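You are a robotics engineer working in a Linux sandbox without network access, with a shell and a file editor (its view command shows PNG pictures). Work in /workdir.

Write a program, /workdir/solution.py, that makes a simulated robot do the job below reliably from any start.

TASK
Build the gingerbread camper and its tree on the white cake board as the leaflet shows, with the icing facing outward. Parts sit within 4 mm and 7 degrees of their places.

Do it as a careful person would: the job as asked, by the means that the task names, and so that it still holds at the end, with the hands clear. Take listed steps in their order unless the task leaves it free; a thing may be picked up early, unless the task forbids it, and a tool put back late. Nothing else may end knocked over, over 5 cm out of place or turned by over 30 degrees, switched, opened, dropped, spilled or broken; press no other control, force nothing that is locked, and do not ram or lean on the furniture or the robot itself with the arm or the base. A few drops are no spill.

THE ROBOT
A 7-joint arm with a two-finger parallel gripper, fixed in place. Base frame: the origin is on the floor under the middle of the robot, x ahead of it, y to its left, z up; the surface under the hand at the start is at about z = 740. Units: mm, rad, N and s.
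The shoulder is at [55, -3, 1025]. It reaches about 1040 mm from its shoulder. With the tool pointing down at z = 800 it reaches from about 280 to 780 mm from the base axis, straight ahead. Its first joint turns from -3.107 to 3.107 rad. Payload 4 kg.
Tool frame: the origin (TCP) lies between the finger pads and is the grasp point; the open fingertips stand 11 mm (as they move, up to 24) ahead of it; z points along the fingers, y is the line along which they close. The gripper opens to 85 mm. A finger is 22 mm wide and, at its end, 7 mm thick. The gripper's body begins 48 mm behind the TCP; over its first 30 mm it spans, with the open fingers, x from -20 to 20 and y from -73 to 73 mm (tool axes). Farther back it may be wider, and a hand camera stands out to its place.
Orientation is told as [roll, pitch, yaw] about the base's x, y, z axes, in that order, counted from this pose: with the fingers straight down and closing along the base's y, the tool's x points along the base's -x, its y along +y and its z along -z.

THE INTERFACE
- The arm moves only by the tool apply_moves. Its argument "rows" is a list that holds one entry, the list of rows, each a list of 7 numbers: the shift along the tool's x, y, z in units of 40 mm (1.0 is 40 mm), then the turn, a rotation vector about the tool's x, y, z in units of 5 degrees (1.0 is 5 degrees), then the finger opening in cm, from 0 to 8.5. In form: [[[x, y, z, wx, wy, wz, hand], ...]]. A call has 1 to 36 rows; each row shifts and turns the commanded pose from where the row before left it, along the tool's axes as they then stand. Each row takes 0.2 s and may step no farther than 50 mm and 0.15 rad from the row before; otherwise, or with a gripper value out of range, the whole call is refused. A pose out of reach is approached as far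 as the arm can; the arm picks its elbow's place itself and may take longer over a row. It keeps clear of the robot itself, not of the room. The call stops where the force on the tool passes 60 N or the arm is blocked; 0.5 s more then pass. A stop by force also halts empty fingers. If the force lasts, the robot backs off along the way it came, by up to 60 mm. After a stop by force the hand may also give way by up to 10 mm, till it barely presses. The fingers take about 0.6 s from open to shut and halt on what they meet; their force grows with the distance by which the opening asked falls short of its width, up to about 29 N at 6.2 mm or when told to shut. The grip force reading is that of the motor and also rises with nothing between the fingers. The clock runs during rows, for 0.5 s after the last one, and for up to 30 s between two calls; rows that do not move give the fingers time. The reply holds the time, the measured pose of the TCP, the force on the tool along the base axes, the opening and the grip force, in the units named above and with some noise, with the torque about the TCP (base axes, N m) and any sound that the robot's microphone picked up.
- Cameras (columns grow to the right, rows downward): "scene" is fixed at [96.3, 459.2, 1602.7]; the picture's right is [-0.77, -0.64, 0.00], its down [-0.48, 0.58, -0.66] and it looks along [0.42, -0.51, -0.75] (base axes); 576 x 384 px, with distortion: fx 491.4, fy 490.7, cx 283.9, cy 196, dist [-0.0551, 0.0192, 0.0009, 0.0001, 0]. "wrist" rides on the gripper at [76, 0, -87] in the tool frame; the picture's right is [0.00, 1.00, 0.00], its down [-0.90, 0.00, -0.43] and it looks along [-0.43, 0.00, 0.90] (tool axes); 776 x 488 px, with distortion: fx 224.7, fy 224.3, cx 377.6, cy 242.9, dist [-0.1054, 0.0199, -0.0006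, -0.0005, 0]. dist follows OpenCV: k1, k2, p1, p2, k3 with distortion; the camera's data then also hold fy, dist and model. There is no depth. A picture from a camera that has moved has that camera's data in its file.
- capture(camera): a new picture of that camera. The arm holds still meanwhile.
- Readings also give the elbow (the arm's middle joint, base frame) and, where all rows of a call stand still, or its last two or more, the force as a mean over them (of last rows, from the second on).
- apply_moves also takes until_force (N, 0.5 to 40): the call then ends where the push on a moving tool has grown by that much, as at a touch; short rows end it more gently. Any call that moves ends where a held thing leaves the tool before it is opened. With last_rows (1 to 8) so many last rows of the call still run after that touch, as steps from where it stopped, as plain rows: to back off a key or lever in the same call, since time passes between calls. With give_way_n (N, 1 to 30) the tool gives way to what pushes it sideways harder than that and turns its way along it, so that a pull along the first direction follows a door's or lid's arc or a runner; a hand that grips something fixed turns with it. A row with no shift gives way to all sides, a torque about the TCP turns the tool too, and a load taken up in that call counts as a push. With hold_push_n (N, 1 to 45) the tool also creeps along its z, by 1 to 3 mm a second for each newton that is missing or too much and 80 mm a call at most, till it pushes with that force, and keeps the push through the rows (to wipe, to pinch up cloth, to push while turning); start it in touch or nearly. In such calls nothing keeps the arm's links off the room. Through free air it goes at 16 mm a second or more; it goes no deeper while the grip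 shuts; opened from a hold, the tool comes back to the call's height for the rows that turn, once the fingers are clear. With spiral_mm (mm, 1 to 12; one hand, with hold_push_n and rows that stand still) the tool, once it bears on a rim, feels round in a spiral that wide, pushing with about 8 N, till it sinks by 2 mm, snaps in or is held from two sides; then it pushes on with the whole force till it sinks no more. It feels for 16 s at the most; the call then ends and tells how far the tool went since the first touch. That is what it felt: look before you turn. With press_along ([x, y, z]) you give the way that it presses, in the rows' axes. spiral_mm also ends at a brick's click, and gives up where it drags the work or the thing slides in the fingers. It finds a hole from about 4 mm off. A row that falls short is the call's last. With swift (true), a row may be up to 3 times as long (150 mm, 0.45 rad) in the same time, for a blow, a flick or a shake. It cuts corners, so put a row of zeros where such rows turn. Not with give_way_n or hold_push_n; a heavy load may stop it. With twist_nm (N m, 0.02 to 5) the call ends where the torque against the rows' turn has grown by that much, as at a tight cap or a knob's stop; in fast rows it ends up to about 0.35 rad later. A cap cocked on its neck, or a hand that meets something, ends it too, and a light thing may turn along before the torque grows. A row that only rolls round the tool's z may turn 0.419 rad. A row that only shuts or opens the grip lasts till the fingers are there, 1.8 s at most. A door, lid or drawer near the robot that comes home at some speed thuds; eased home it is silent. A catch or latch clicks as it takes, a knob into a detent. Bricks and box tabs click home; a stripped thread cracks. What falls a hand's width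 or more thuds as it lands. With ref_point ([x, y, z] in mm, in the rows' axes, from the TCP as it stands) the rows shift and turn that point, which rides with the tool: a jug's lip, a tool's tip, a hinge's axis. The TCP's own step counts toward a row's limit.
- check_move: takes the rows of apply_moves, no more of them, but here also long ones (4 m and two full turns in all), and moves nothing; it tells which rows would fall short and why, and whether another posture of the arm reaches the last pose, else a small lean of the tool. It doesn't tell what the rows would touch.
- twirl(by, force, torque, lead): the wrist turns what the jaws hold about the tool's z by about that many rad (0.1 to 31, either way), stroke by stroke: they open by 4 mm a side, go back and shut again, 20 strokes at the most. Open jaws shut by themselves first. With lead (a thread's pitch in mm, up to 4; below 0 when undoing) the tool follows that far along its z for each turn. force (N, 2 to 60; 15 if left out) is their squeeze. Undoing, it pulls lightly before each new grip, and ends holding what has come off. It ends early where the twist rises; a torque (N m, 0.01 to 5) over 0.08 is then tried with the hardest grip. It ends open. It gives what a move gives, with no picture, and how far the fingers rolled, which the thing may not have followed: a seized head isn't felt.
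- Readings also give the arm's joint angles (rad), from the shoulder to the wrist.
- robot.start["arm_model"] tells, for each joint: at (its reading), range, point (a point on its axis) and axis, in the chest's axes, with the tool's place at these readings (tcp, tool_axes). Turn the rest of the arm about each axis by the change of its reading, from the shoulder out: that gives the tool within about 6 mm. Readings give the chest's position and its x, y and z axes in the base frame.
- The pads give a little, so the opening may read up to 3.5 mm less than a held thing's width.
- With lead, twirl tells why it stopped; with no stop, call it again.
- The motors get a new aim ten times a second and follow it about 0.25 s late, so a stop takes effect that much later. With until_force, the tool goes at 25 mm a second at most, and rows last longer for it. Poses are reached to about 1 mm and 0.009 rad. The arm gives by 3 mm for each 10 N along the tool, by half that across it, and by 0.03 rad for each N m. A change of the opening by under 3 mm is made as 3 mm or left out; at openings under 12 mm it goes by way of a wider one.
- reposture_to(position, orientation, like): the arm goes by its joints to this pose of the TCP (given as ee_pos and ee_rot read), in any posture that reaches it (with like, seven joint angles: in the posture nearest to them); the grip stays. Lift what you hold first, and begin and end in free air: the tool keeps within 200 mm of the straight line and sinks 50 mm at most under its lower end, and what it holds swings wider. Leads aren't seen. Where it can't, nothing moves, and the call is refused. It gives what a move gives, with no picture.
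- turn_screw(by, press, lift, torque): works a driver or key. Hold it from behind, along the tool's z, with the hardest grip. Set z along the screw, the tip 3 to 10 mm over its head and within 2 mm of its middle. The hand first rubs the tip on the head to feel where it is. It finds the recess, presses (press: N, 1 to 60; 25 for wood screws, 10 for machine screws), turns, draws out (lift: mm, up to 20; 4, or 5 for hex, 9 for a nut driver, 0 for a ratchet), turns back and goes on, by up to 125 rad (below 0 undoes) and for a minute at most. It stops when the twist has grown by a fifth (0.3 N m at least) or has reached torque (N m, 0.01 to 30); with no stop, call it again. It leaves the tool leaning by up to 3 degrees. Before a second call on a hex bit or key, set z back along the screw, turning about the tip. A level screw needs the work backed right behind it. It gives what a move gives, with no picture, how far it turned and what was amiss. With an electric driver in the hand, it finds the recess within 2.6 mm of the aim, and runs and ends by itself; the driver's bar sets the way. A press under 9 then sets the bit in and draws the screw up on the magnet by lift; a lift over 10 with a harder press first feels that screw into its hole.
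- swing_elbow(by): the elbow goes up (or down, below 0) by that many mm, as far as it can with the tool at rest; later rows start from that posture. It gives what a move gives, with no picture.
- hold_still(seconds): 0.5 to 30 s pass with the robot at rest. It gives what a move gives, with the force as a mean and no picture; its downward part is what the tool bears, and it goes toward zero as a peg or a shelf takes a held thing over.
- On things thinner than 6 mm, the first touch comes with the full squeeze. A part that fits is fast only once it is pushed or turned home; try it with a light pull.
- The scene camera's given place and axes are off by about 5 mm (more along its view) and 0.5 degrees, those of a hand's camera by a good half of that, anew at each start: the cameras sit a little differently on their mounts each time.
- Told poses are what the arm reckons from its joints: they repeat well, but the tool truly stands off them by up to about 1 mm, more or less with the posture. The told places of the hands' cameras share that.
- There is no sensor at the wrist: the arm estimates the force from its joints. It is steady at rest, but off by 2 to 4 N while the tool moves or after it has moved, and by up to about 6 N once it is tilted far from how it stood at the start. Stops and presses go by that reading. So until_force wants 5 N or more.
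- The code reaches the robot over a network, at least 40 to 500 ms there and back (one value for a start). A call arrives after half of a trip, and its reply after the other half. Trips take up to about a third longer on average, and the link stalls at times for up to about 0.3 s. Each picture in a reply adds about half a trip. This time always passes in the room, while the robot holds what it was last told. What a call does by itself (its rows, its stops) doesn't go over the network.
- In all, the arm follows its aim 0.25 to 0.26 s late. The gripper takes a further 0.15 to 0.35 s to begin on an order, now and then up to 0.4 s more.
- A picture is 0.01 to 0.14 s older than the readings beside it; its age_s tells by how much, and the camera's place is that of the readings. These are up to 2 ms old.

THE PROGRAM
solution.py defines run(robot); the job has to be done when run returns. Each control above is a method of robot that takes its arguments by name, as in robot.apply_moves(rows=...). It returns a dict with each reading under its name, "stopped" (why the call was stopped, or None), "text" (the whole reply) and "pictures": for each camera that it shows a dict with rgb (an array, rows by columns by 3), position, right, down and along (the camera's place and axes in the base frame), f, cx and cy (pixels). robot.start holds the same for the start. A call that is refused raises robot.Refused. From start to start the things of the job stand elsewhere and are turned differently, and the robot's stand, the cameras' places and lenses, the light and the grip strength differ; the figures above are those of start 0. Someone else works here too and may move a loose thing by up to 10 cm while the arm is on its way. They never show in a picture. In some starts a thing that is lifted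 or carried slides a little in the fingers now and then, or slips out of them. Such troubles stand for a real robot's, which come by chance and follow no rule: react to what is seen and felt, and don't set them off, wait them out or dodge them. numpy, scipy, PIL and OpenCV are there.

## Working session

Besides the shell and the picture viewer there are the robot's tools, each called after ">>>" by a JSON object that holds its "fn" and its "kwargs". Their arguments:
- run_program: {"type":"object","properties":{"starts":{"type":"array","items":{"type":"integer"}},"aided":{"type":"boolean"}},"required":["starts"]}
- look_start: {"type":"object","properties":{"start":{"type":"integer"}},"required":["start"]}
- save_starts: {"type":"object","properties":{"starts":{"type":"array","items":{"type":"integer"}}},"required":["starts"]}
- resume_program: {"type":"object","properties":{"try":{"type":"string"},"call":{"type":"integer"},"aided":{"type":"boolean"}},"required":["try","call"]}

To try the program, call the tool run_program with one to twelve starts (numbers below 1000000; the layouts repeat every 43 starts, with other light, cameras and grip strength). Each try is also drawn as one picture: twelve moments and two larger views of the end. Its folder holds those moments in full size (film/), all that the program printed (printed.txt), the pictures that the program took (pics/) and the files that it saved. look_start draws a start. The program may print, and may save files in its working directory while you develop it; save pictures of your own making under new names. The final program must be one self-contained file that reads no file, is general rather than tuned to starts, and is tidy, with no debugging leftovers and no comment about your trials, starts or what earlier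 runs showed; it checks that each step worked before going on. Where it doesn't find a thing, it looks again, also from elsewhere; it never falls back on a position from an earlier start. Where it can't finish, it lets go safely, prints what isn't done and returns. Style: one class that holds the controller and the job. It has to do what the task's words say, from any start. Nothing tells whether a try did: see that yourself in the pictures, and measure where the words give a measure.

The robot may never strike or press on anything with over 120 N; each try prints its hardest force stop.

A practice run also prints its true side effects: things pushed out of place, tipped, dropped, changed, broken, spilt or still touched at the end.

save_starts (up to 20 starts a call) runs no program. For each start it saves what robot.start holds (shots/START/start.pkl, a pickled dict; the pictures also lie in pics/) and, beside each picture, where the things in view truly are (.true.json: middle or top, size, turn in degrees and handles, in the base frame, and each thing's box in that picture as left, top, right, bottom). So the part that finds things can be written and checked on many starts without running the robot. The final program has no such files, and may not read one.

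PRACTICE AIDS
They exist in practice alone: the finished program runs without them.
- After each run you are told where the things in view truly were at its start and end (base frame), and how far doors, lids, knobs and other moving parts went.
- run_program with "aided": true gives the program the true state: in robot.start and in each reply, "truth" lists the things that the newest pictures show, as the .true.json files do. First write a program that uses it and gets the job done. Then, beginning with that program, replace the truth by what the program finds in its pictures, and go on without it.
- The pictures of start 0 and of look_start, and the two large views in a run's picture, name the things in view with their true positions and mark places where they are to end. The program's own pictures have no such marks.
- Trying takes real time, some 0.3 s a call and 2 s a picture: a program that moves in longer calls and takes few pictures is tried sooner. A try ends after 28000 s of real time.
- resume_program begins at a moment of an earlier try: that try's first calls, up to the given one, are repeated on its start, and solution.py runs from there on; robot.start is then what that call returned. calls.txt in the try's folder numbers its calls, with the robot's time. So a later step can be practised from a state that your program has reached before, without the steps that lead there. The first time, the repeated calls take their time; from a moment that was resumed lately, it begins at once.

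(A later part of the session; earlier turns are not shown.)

```bash
cd /workdir && wc -l src/* && cat src/c_job.py
```

```text
  239 src/a_models.py
  312 src/b_vision.py
  789 src/c_job.py
 1340 total

def log(*words): print(*words, file=open("log.txt", "a"))  #DBG

BOARD, LARGE, SMALL, ROOF, HAND = "cake board", "large holder", "small holder", "roof", "hand"
CLEAR_LEVEL = TABLE + 152.0
WORK_AREA = [np.array([x, y]) for x in (100.0, 600.0) for y in (-750.0, -250.0, 250.0)]
LEVEL_TOOL = np.diag([-1.0, 1.0, -1.0])

# The leaflet's steps in their order: name, shape, where it waits, where it goes, and the turns
# about the upright that leave it as good.
STEPS = [
    ("first wheel", "wheel", (SMALL, pose(-46, -10, 8.5)), (BOARD, pose(-59, 52.5, 8.5, 180)), (0, 180)),
    ("second wheel", "wheel", (SMALL, pose(46, -10, 8.5)), (BOARD, pose(-59, -52.5, 8.5)), (0, 180)),
    ("rear wall", "end wall", (LARGE, pose(48, 75)), (BOARD, pose(-99, 0, 0, -90)), (0,)),
    ("front wall", "end wall", (LARGE, pose(-48, 75)), (BOARD, pose(25, 0, 0, 90)), (0,)),
    ("window side", "window side", (LARGE, pose(yaw=180)), (BOARD, pose(-37, 37, 0, 180)), (0,)),
    ("door side", "door side", (LARGE, pose(0, -75)), (BOARD, pose(-37, -37)), (0,)),
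    (ROOF, "roof", (None, None), (BOARD, pose(-37, 0, 82)), (0,)),
    *[(f"{colour} gumdrop", f"{colour} gumdrop", (SMALL, pose(x, -55)), (ROOF, pose(*RINGS[colour], 7)),
       tuple(range(0, 360, 30))) for colour, x in (("yellow", 0), ("green", -55), ("red", 55))],
    ("forked tree", "forked tree", (SMALL, pose(-46, 45)), (BOARD, pose(93, 0)), (0, 180)),
    ("pointed tree", "pointed tree", (SMALL, pose(46, 45, -13)), (BOARD, pose(93, 0, 0, 90)), (0, 180)),
]

# For each sort of part: its width between the fingers, the fingertips' height on it, how far at
# most under its width the fingers are sent, the grip force to reach, and how deep it goes into its place.
HOLDS = {"wheel": (44, -6, 1.3, 2.0, 13), "wall": (7, 43, 0.97, 2.2, 12), "side": (7, 59, 0.97, 2.2, 12),
         "roof": (26, 9.5, 2.2, 3.4, 9), "gumdrop": (16.4, 6.5, 0.85, 1.6, 4),
         "forked": (7, 42, 0.97, 2.0, 12), "pointed": (7, 74, 0.97, 2.0, 72)}

# The tops that a loose gumdrop may lie on: their height and half sizes.
TOPS = {ROOF: (7, (73, 50)), SMALL: (0, (90, 75)), LARGE: (0, (95, 100)), BOARD: (0, (140, 85))}


def hand_boxes(opening):
    """Boxes (low and high corners, with y taken without its sign) that hold the hand, camera and wrist."""
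    inner, tip = opening / 2, fingertip(opening)
    boxes = [((-11, inner, tip - 38), (11, inner + 8, tip)), ((-14, inner, tip - 45), (14, inner + 24, tip - 30)),
             ((-38, 0, tip - 125), (38, 45, tip - 75)), ((-47, 0, -340), (47, 47, tip - 125)),
             ((30, 0, -125), (103, 25, -70)), ((0, 0, -180), (88, 48, -130))]
    for back, part in ((45, 0.0), (55, 0.25), (65, 0.5), (75, 0.75), (85, 1.0)):
        width = (1 - part) * (inner + 34) + part * (66 + opening / 12)
        boxes.append(((-20, inner, tip - back - 10 - 15 * part), (20, width, tip - back)))
    return np.array(boxes, float)


def wrap(angle):
    return (angle + np.pi) % (2 * np.pi) - np.pi


class CamperBuilder:
    """Finds the kit, then fetches and seats its parts in the leaflet's order."""

    def __init__(self, robot):
        self.robot = robot
        self.reply = robot.start
        self.bias, self.pose_pairs = np.zeros(3), []
        self.aim = self.tool()
        self.opening = min(85.0, float(robot.start["grip_width"]))
        self.correction, self.headroom = np.eye(4), 0.0
        joints = np.array(robot.start["arm_model"]["point"], float)
        self.shoulder = np.r_[joints[0, :2], joints[1, 2]] + robot.start["chest position"]
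        self.arm_length = np.linalg.norm(joints[3] - joints[1]) + np.linalg.norm(joints[5] - joints[3])
        self.hand_length = np.linalg.norm(robot.start["arm_model"]["tcp"] - joints[5])
        self.things = {name: SimpleNamespace(name=name, kind=kind, shape=SHAPES[kind], host=None, seat=None)
                       for name, kind in ((BOARD, "board"), (LARGE, LARGE), (SMALL, SMALL))}
        for name, kind, (host, seat), (goal_host, goal), turns in STEPS:
            sort = next(word for word in kind.split() if word in HOLDS)
            width, grip_level, squeeze, firmness, entry = HOLDS[sort]
            self.things[name] = SimpleNamespace(
                name=name, kind=kind, sort=sort, shape=SHAPES[kind], host=host, seat=seat, home=seat, source=None,
                goal_host=goal_host, goals=[goal @ pose(yaw=turn) for turn in turns], width=width,
                grip_level=grip_level, squeeze=squeeze, firmness=firmness, entry=entry, done=False)
        self.parts = [self.things[step[0]] for step in STEPS]

    # ---- moving the arm

    def tool(self):
        result = pose(*(self.reply["ee_pos"] + self.bias))
        result[:3, :3] = Rotation.from_euler("xyz", self.reply["ee_rot"]).as_matrix() @ LEVEL_TOOL
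        return result

    def stretch(self, tool):
        """How much longer than the straight arm the way from the shoulder to the wrist is."""
        return np.linalg.norm(tool[:3, 3] - self.hand_length * tool[:3, 2] - self.shoulder) - self.arm_length

    def eased(self, tool):
        """The pose, leaned outward just enough to be well within reach."""
        outward = (tool[:3, 3] - self.shoulder) * (1, 1, 0)
        lean = Rotation.from_rotvec(np.cross(outward, UP) / np.linalg.norm(outward), degrees=True).as_matrix()
        tool = tool.copy()
        for _ in range(60):
            if self.stretch(tool) < -12:
                break
            tool[:3, :3] = lean @ tool[:3, :3]
        return tool

    def polar(self, tool):
        """Radius, bearing, height, the camera side's heading from the outward way, and the lean."""
        offset = tool[:3, 3] - self.shoulder
        bearing = np.arctan2(offset[1], offset[0])
        axis = np.cross(-UP, tool[:3, 2])
        lean = axis * np.arccos(np.clip(-tool[2, 2], -1, 1)) / (np.linalg.norm(axis) + 1e-12)
        level = Rotation.from_rotvec(-lean).as_matrix() @ tool[:3, :3]
        heading = wrap(np.arctan2(level[1, 0], level[0, 0]) - bearing)
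        lean = Rotation.from_euler("z", -bearing).apply(lean)
        return np.array([np.hypot(*offset[:2]), bearing, tool[2, 3], heading, *lean[:2]])

    def from_polar(self, values):
        radius, bearing, height, heading, *lean = values
        return (pose(*self.shoulder[:2], height, np.degrees(bearing))
                @ nudge([radius, 0, 0, *np.degrees(lean), 0]) @ pose(yaw=np.degrees(heading), roll=180))

    def follow(self, path, **options):
        """Sends a path of near poses as rows; tells why it stopped early, if it did."""
        while path:
            batch, path = path[:36], path[36:]
            steps = [difference(*pair) for pair in zip([self.aim] + batch, batch)]
            rows = [[*(step[:3] / 40).tolist(), *(step[3:] / 5).tolist(), self.opening / 10] for step in steps]
            self.reply, self.aim = self.robot.apply_moves(rows=[rows], **options), batch[-1]
            lag, stopped = difference(self.aim, self.tool()), self.reply["stopped"]
            if "heard" in self.reply["text"]: log("   HEARD", [l for l in self.reply["text"].split("\n") if "heard" in l], self.reply["t"])  #DBG
            if stopped:
                log("   stopped:", self.reply["stopped"], lag.round(1), self.reply["wrist_force"], self.reply["finger_force"])  #DBG
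                self.aim = self.tool()
                if "left the tool" not in stopped or not self.holding():
                    return stopped
                nearest = int(np.argmin([np.linalg.norm(difference(self.aim, target)) for target in batch]))
                path = self.straight(self.aim, batch[nearest], 20.0) + batch[nearest + 1:] + path
            elif np.linalg.norm(np.array(steps)[:, :3], axis=1).sum() > 40:
                if np.linalg.norm(lag[:3]) > 3.5: log("   lag", lag.round(1), [l for l in self.reply["text"].split("\n") if "reach" in l], self.reply["joint angles"])  #DBG
                self.aim = self.aim @ nudge(0.6 * lag)
        return None

    def straight(self, start, target, stride, turn=6.0):
        step = difference(start, target)
        count = max(1, int(np.ceil(max(np.linalg.norm(step[:3]) / stride, np.linalg.norm(step[3:]) / turn))))
        return [start @ nudge(step * k / count) for k in range(1, count + 1)]

    def line(self, target, stride=25.0, **options):
        return self.follow(self.straight(self.aim, target, stride), **options)

    def settle(self, target):
        """Brings the measured pose onto the target."""
        for _ in range(3):
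            error = difference(self.tool(), target)
            if np.linalg.norm(error[:3]) < 0.45 and np.linalg.norm(error[3:]) < 0.3:
                break
            wanted = self.aim @ nudge(0.8 * error)
            self.line(wanted, 4.0)
            self.aim = self.aim @ nudge(0.5 * difference(self.aim, target))

    def clear_height(self):
        """The TCP height at which the hand and what it holds pass over everything."""
        hang = fingertip(0)
        for thing in self.riders(HAND):
            hang = max(hang, -(moved(thing.seat, thing.shape.corners) @ self.aim[2, :3]).min())
        return CLEAR_LEVEL + self.headroom + hang

    def swing(self, stops, **options):
        """Goes on through these polar poses, round the robot rather than across it."""
        path = [self.aim]
        for first, last in zip(stops, stops[1:]):
            span = np.abs(last - first) / (30, 30 / max(first[0], last[0]), 30, 0.12, 0.08, 0.08)
            count = int(np.ceil(max(np.linalg.norm(span[:3]), span[3] + abs(last[1] - first[1]) / 0.12, *span[4:])))
            for values in np.linspace(first, last, count + 1)[1:]:
                path += self.straight(path[-1], self.eased(self.from_polar(values)), 40.0, 8.0)
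        return self.follow(path[1:] or path, **options)

    def travel(self, target):
        """Up, across above everything, and gently down; true if it arrived. The wrist never turns through its stop."""
        here, there = self.polar(self.aim), self.polar(target)
        here[3] += 2 * np.pi * np.round((self.reply["joint angles"][6] - here[3]) / (2 * np.pi))
        if np.linalg.norm(target[:2, 3] - self.aim[:2, 3]) > 12 or abs(here[3] - there[3]) > 0.1:
            stops = [here] + [np.r_[stop[:2], max(stop[2], self.clear_height()), stop[3:]] for stop in (here, there)]
            if abs(here[1] - there[1]) > 0.35 and here[0] + there[0] > 1200:
                stops.insert(2, np.r_[600, (stops[1][1:] + stops[2][1:]) / 2])
            if self.swing(stops):
                self.headroom += 40
                if self.headroom > 80:
                    raise RuntimeError("something is in the arm's way")
                return False
            if abs(self.reply["joint angles"][2]) > 0.9:
                self.reply = self.robot.swing_elbow(by=200)
            here = stops[-1]
            if np.allclose(here, there):
                return True
        lowering = there[2] < min(here[2], self.clear_height()) - 2
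        return not self.swing([here, there], **({"until_force": 12} if lowering else {}))

    def rise(self):
        """Draws the hand straight up, clear of everything."""
        self.travel(shifted(self.aim, max(0.0, self.clear_height() - self.aim[2, 3]) * UP))

    def set_fingers(self, opening):
        self.opening = opening
        self.follow([self.aim])

    def grips_with(self, force):
        """Whether the fingers squeeze this hard; a reading close to it is averaged with further ones."""
        readings = [self.reply["finger_force"]]
        while len(readings) < 4 and abs(np.mean(readings) - force) < 0.7 / len(readings):
            self.reply = self.robot.hold_still(seconds=0.5)
            readings.append(self.reply["finger_force"])
        return np.mean(readings) > force

    def holding(self):
        return self.grips_with(0.6)

    def grip(self, part, width):
        """Closes onto a part a little further each time, since a full squeeze would crack or dent it."""
        wide, asked = self.opening, width - 0.45
        for attempt in range(12):
            self.set_fingers(asked)
            gap = self.reply["grip_width"]
            log(f"   grip asked {asked:.2f} gap {gap} force {self.reply['finger_force']}", self.reply["wrist_force"])  #DBG
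            if self.grips_with(part.firmness * max(0.68, 1 - 0.06 * attempt)):
                return True
            self.set_fingers(wide - 0.13 * (attempt % 4))
            # A gumdrop's width depends on where it is touched, so the fingers feel their way to it.
            felt = part.sort == "gumdrop"
            if attempt > 1 and gap < part.width - (3.0 if felt else 0.8):
                break
            asked = (gap if felt else width) - part.squeeze * min(1.0, 0.82 + 0.06 * attempt)
        return False

    # ---- what is where

    def where(self, name, tool=None):
        """The pose of a thing, of the hand, or of the table for no name; None while it is not known."""
        if name is None:
            return np.eye(4)
        if name == HAND:
            return self.tool() if tool is None else tool
        thing = self.things[name]
        host = self.where(thing.host, tool)
        return None if host is None or thing.seat is None else host @ thing.seat

    def put(self, part, host, frame):
        part.host, part.seat = host, np.linalg.inv(self.where(host)) @ frame

    def ground_of(self, name):
        """The thing on the table that carries this one."""
        while name is not None and self.things[name].host is not None:
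            name = self.things[name].host
        return name

    def level_of(self, name):
        """The height of a thing's top, or of the table for no name."""
        return TABLE if name is None else self.where(name)[2, 3] + TOPS[name][0]

    def support_under(self, origin, ray, height):
        """Where a ray passes this high over the first top under it, and the thing with that top."""
        for name in (*TOPS, None):
            point = origin + ray * (self.level_of(name) + height - origin[2]) / ray[2]
            if name is None or (np.abs(moved(np.linalg.inv(self.where(name)), point)[:2]) < TOPS[name][1]).all():
                return point, name

    def riders(self, name):
        direct = [thing for thing in self.things.values() if thing.host == name]
        return direct + [rider for thing in direct for rider in self.riders(thing.name)]

    def known(self):
        return [thing for thing in self.things.values() if self.where(thing.name) is not None]

    def clearance(self, tool, opening, spared):
        """The least gap between the hand at this pose and the kit, but for the spared things."""
        points = np.vstack([moved(self.where(thing.name), thing.shape.points[::3])
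                            for thing in self.known() if thing.name not in spared])
        points = moved(np.linalg.inv(tool), points[points[:, 2] > tool[2, 3] - 12])
        points[:, 1] = np.abs(points[:, 1])
< truncated lines 277-520 >
...nge(fit.values, views[0])[1][0][1]
                return
            self.find(BOARD, board.seat[:2, 3])
        raise RuntimeError("the wrist camera could not be calibrated on the board")

    # ---- planning

    def awkwardness(self, part, tool, rise):
        """A cost for working on the part with the tool at this pose and up to rise above it."""
        stretch = max(self.stretch(tool), self.stretch(shifted(tool, rise * UP)))
        cramp = max(0, -400 - self.stretch(tool))
        gap = self.clearance(tool, part.width + 14, [part.name])
        turn = abs(self.polar(tool)[3])
        return (0.3 * cramp + 5 * max(0, cramp - 50) + 0.5 * max(0, stretch + 16) + 20 * max(0, stretch + 5)
                + 3 * max(0, 6 - gap) + 30 * (gap < 1) + 0.2 * turn + 40 * max(0, turn - 2.5))

    def plan(self, part, host, goals):
        """The cheapest way to take an upright part to one of these goals on the host."""
        roof = part.sort == "roof"
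        headings = {"roof": (0, 180, 90, 270), "wheel": (90, 270), "gumdrop": range(0, 360, 30)}.get(part.sort, (0, 180))
        pitches = {"roof": (0, 10, 20, 30, 38, 46, 54), "wheel": (0, 10, 20, 30), "gumdrop": (0,)}.get(part.sort, (0, 10, 20, 30))
        start, ways = self.where(part.name), []
        for heading, pitch in product(headings, pitches):
            dip, lengthwise = 11 * np.sin(np.radians(pitch)), roof and heading % 180 != 0
            grasp = (pose(yaw=heading) @ pose(dip * roof, 0, part.grip_level + dip)
                     @ pose(pitch=-pitch, roll=180) @ pose(z=-fingertip(part.width)))
            taking, lean = min((self.awkwardness(part, start @ grasp @ pose(roll=lean), 18) + 1.5 * abs(lean), lean)
                               for lean in (0, -1.5, 1.5))
            putting, choice = min((self.awkwardness(part, self.where(host) @ goal @ grasp, 25), choice)
                                  for choice, goal in enumerate(goals))
            ways.append(SimpleNamespace(cost=taking + putting + pitch / 8 + lengthwise, host=host, goal=goals[choice],
                                        grasp=grasp, lean=lean, width=part.width + 8 * lengthwise))
            ways[-1].note = f"heading {heading} pitch {pitch} lean {lean} goal {choice}"  #DBG
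        return min(ways, key=lambda way: way.cost)

    def plan_righting(self, part):
        """A way to set a fallen gumdrop on its waiting place, so near upright that it rights itself there."""
        start = self.where(part.name)
        centre, tilt = moved(start, GUMDROP_MIDDLE * UP), tilt_of(start)
        room = centre[2] - self.level_of(part.host) - (5 if part.host == ROOF else 1.5)
        ways = []
        for sense, first in product((1, -1), range(-15, 56, 5)):
            # The tool's pitch when it takes and when it puts, and how far a fingertip's corner then dips.
            pitches = np.array([first, np.clip(first + sense * tilt, -15, 55)])
            sines, cosines = np.sin(np.radians(pitches)), np.cos(np.radians(pitches))
            ahead = 5 * np.sign(pitches.sum())
            dips = 11 * np.abs(sines) - ahead * sines
            cover = min(5.0, (room - dips[0]) / cosines[0])
            tool = (pose(*centre, bearing_of(sense * start[:, 2])) @ pose(pitch=-first, roll=180)
                    @ pose(ahead, 0, cover - fingertip(part.width)))
            grasp, left = np.linalg.inv(start) @ tool, tilt - np.ptp(pitches)
            height = max(GUMDROP_MIDDLE * np.cos(np.radians(left)) + 9 * np.sin(np.radians(left)),
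                         cover * cosines[1] + dips[1]) + 1
            goals = [part.home @ pose(z=height, yaw=turn, pitch=left) @ pose(z=-GUMDROP_MIDDLE) for turn in range(0, 360, 30)]
            putting, choice = min((self.awkwardness(part, self.where(SMALL) @ goal @ grasp, 25), choice)
                                  for choice, goal in enumerate(goals))
            cost = (self.awkwardness(part, tool, 18) + putting + left / 4 + 2 * max(0, left - 30)
                    + 10 * max(0, 3.5 - cover) + np.abs(pitches).sum() / 20)
            ways.append(SimpleNamespace(cost=cost, host=SMALL, goal=goals[choice], grasp=grasp, lean=0, width=18.4))
            ways[-1].note = f"NOTE righting sense {sense} pitches {pitches} cover {cover:.1f} left {left:.0f} height {height:.1f}"  #DBG
        return min(ways, key=lambda way: way.cost)

    def next_way(self, part):
        """Straight to its place, unless a gumdrop has to be stood up or a far roof gripped anew on the holder."""
        if part.sort == "gumdrop" and tilt_of(part.seat) > 1:
            return self.plan_righting(part)
        way = self.plan(part, part.goal_host, part.goals)
        if part.sort == "roof" and part.host is None and way.cost > 5:
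            return self.plan(part, LARGE, [pose(yaw=turn) for turn in range(0, 360, 20)])
        return way

    # ---- the job

    def rise_of(self, part):
        """How far the hand rises from its grasp until the fingertips are well over the part."""
        return part.shape.corners[:, 2].max() - part.grip_level + 22

    def way_down(self, target, rises):
        """The heights over a target at which the hand stops to look, beginning above everything."""
        clear = self.clear_height() - target[2, 3]
        return [clear, *rises] if clear > rises[0] + 20 else rises

    def reach_for(self, part, way):
        """Brings the open fingers round a part; false if it has moved or something was in the way."""
        self.opening = way.width + 14
        planned = self.where(part.name)
        for rise in self.way_down(planned @ way.grasp, [self.rise_of(part)]):
            if not (self.travel(self.eased(shifted(planned @ way.grasp, rise * UP))) and self.sight(self.look(), part)
                    and np.abs(difference(planned, self.where(part.name))).max() < 2.5):
                return False
        target = self.where(part.name) @ way.grasp @ pose(roll=way.lean)
        if self.line(shifted(target, 18 * UP), 6.0, until_force=10) or self.line(target, 4.0, until_force=10):
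            return False
        self.settle(target)
        fit = self.refit([self.look()], part.name, [0, 1], [2, 2], [5, 3, 2])
        aside = (np.linalg.inv(way.grasp[:3, :3]) @ np.r_[fit.values, 0])[1]
        if fit.colour < 0.4 or abs(aside) > 2.5:
            return False
        if abs(aside) > 0.8:
            self.settle(target @ pose(y=aside))
        return True

    def pick(self, part, way):
        """Takes a part and lifts it a little; false if it was not there or did not come along."""
        if self.reach_for(part, way) and self.grip(part, way.width):
            miss = difference(self.tool(), self.where(part.name) @ way.grasp @ pose(roll=way.lean))
            log("   closed", self.reply["grip_width"], self.reply["finger_force"], self.reply["wrist_force"], miss.round(2))  #DBG
            part.source = part.host, part.seat
            part.host, part.seat = HAND, nudge(miss * (1, 0, 1, 0, 0, 0)) @ np.linalg.inv(way.grasp)
            self.line(shifted(self.aim, 18 * UP), 3.0)
            log("   lifted", self.reply["grip_width"], self.reply["finger_force"], self.reply["wrist_force"])  #DBG
            if part.sort == "roof":
                self.measure_roof(self.look())
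            if self.still_held(part):
                return True
        self.line(self.eased(shifted(self.aim, self.rise_of(part) * UP)), 8.0)
        return False

    def still_held(self, part):
        """Whether the part is still between the fingers; if not, it will be looked for where it was taken."""
        if not self.holding():
            log("   LOST")  #DBG
            part.host, part.seat = part.source
            self.set_fingers(self.opening + 14)
        return part.host == HAND

    def measure_roof(self, view):
        """Updates how the roof hangs in the fingers."""
        fit = self.refit([view], ROOF, [0, 1, 2, 4, 5], [3, 0.5, 3, 4, 0.5], [8, 5, 3, 2], pivot=pose(z=15))
        if fit.share > 0.6:
            self.things[ROOF].seat = fit.seat

    def carry(self, part, host, goal):
        """Brings the held part just over its goal; false if it slipped out or the goal has moved."""
        # A side wall comes down a little outside, so that it does not brush the end walls.
        side = part.sort == "side"
        goal = goal @ pose(y=-2.5 * side)
        for rise in self.way_down(self.where(host) @ goal @ np.linalg.inv(part.seat),
                                  [90 if side else part.entry + 25, part.entry + 4]):
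            planned = self.where(host) @ goal
            arrived = self.travel(shifted(planned @ np.linalg.inv(part.seat), rise * UP))
            view = self.look()
            if not self.still_held(part):
                return False
            if part.sort == "roof":
                self.measure_roof(view)
            if not (self.track(view, host) and arrived and np.abs(difference(planned, self.where(host) @ goal)).max() < 2.5):
                self.recheck(host)
                return False
        return True

    def insert(self, part, target):
        """Lowers the held part into its place; false if it stuck on the way."""
        above = shifted(target, (part.entry + 3) * UP)
        self.line(above, 2.0)
        self.settle(above)
        def feel(tag):  #DBG
            self.reply = self.robot.hold_still(seconds=0.5); log("   feel", part.sort, tag, self.reply["wrist_force"], (self.tool()[:3, 3] - target[:3, 3]).round(1))  #DBG
        feel("above")  #DBG
        if part.entry > 8: self.line(shifted(target, (3 if part.entry < 20 else 27) * UP), 1.5, until_force=12); feel("half")  #DBG
        stopped = self.line(target, 1.5, until_force=12)
        feel("down")  #DBG
        if stopped and self.tool()[2, 3] > target[2, 3] + part.entry / 2:
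            self.line(above, 3.0)
            return False
        if not stopped:
            self.settle(target)
        return True

    def place(self, part, host, goal):
        """Seats the held part and lets go of it; false if it has to be tried again."""
        if not self.carry(part, host, goal):
            return False
        target = self.where(host) @ goal @ np.linalg.inv(part.seat)
        if not self.insert(part, target):
            return False
        log("   seated", (self.tool()[:3, 3] - target[:3, 3]).round(2), self.reply["wrist_force"], self.reply["grip_width"], self.reply["finger_force"])  #DBG
        self.set_fingers(self.reply["grip_width"] + 14)
        part.host, part.seat = host, goal
        self.line(self.eased(shifted(target, self.rise_of(part) * UP)), 8.0)
        return True

    def at_goal(self, part):
        if part.host != part.goal_host:
            return False
        if part.sort == "gumdrop":
            return tilt_of(part.seat) < 1 and np.linalg.norm(part.seat[:3, 3] - part.goals[0][:3, 3]) < 3
        errors = np.array([difference(goal, part.seat) for goal in part.goals]).reshape(-1, 2, 3)
        return (np.linalg.norm(errors, axis=2) < (4, 6)).all(axis=1).any()

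    def inspect(self, part):
        """Whether a part that was let go sits in its place; if not, where it is instead is noted."""
        view = self.look()
        if part.sort == "gumdrop":
            fit = self.refit([view], part.name, [0, 1], [3, 3], [6, 4, 3, 2])
            if not (self.at_goal(part) and fit.colour > 0.6 and fit.share > 0.7 and np.linalg.norm(fit.values) < 2):
                self.locate(part)
            return self.at_goal(part)
        fit = self.refit([view], part.name, range(6), [3] * 6, [6, 4, 3, 2])
        if fit.colour < 0.45 or fit.share < 0.6 or np.abs(fit.values).max() > 3:
            log("   NOTE second look")  #DBG
            self.recheck(part.host)
            views = [self.look_from(self.where(part.name)[:2, 3], 300, turn) for turn in (90, 0, -90)]
            fit = self.refit(views, part.name, range(6), [5] * 6, [10, 6, 4, 3, 2])
            if fit.colour < 0.4 or fit.share < 0.45:
                raise RuntimeError(f"the {part.name} does not stand where it was put")
            seat, part.seat = part.seat, fit.seat
            if self.at_goal(part):
                part.seat = seat
        return self.at_goal(part)

    def install(self, part):
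        """Takes one step of the leaflet, and tries again until the part is seen in its place."""
        for _ in range(10):
            if part.host != HAND:
                way = self.next_way(part)
                log(f"   plan {part.name}: cost {way.cost:.1f} {way.host} {way.note}")  #DBG
                if not self.pick(part, way):
                    log("   PICK FAILED")  #DBG
                    self.locate(part)
                    continue
            if self.place(part, way.host, way.goal):
                if self.inspect(part):
                    part.done = True
                    return
            elif part.host != HAND:
                self.locate(part)
        raise RuntimeError(f"the {part.name} could not be seated")

    def review(self):
        """Looks the finished work over from three sides, and notes what is no longer in its place."""
        self.recheck(BOARD)
        views = [self.look_from(self.where(BOARD)[:2, 3], 330, turn) for turn in (120, 0, -120)]
        for part in self.parts:
            fit = self.refit(views, part.name, [0, 1, 2], [2, 2, 2], [4, 3, 2])

    def let_go(self):
        """Puts a held part back, or else sets it down gently, and takes the hand out of the way."""
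        for part in self.riders(HAND):
            with suppress(RuntimeError):
                self.place(part, *part.source)
            if part.host == HAND:
                hang = self.clear_height() - CLEAR_LEVEL - self.headroom
                self.line(shifted(self.aim, (TABLE + hang - self.aim[2, 3]) * UP), 2.0, until_force=6)
                self.set_fingers(self.opening + 14)
                part.host, part.seat = None, None
        self.rise()

    def find_kit(self):
        scene = make_view(self.robot.start["pictures"]["scene"])
        for name in (BOARD, LARGE, SMALL, ROOF):
            guess, merit = self.search(scene, name, WORK_AREA, 260)
            self.find(name, guess[:2, 3] if merit > 0.2 else None)
            if name == BOARD:
                self.calibrate()

    def build(self):
        try:
            self.find_kit()
            for part in self.parts:
                log("STEP", part.name, self.reply["t"])  #DBG
                self.install(part)
            log("STEP review 0")  #DBG
            self.review()
        except (RuntimeError, self.robot.Refused) as trouble:
            log("GAVE UP", trouble)  #DBG
            print(f"Stopped: {trouble}.")
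            with suppress(RuntimeError, self.robot.Refused):
                self.let_go()
        missing = [part.name for part in self.parts if not part.done]
        print(f"Not done: {', '.join(missing)}." if missing else "The camper and its tree are built.")


def run(robot):
    CamperBuilder(robot).build()
```

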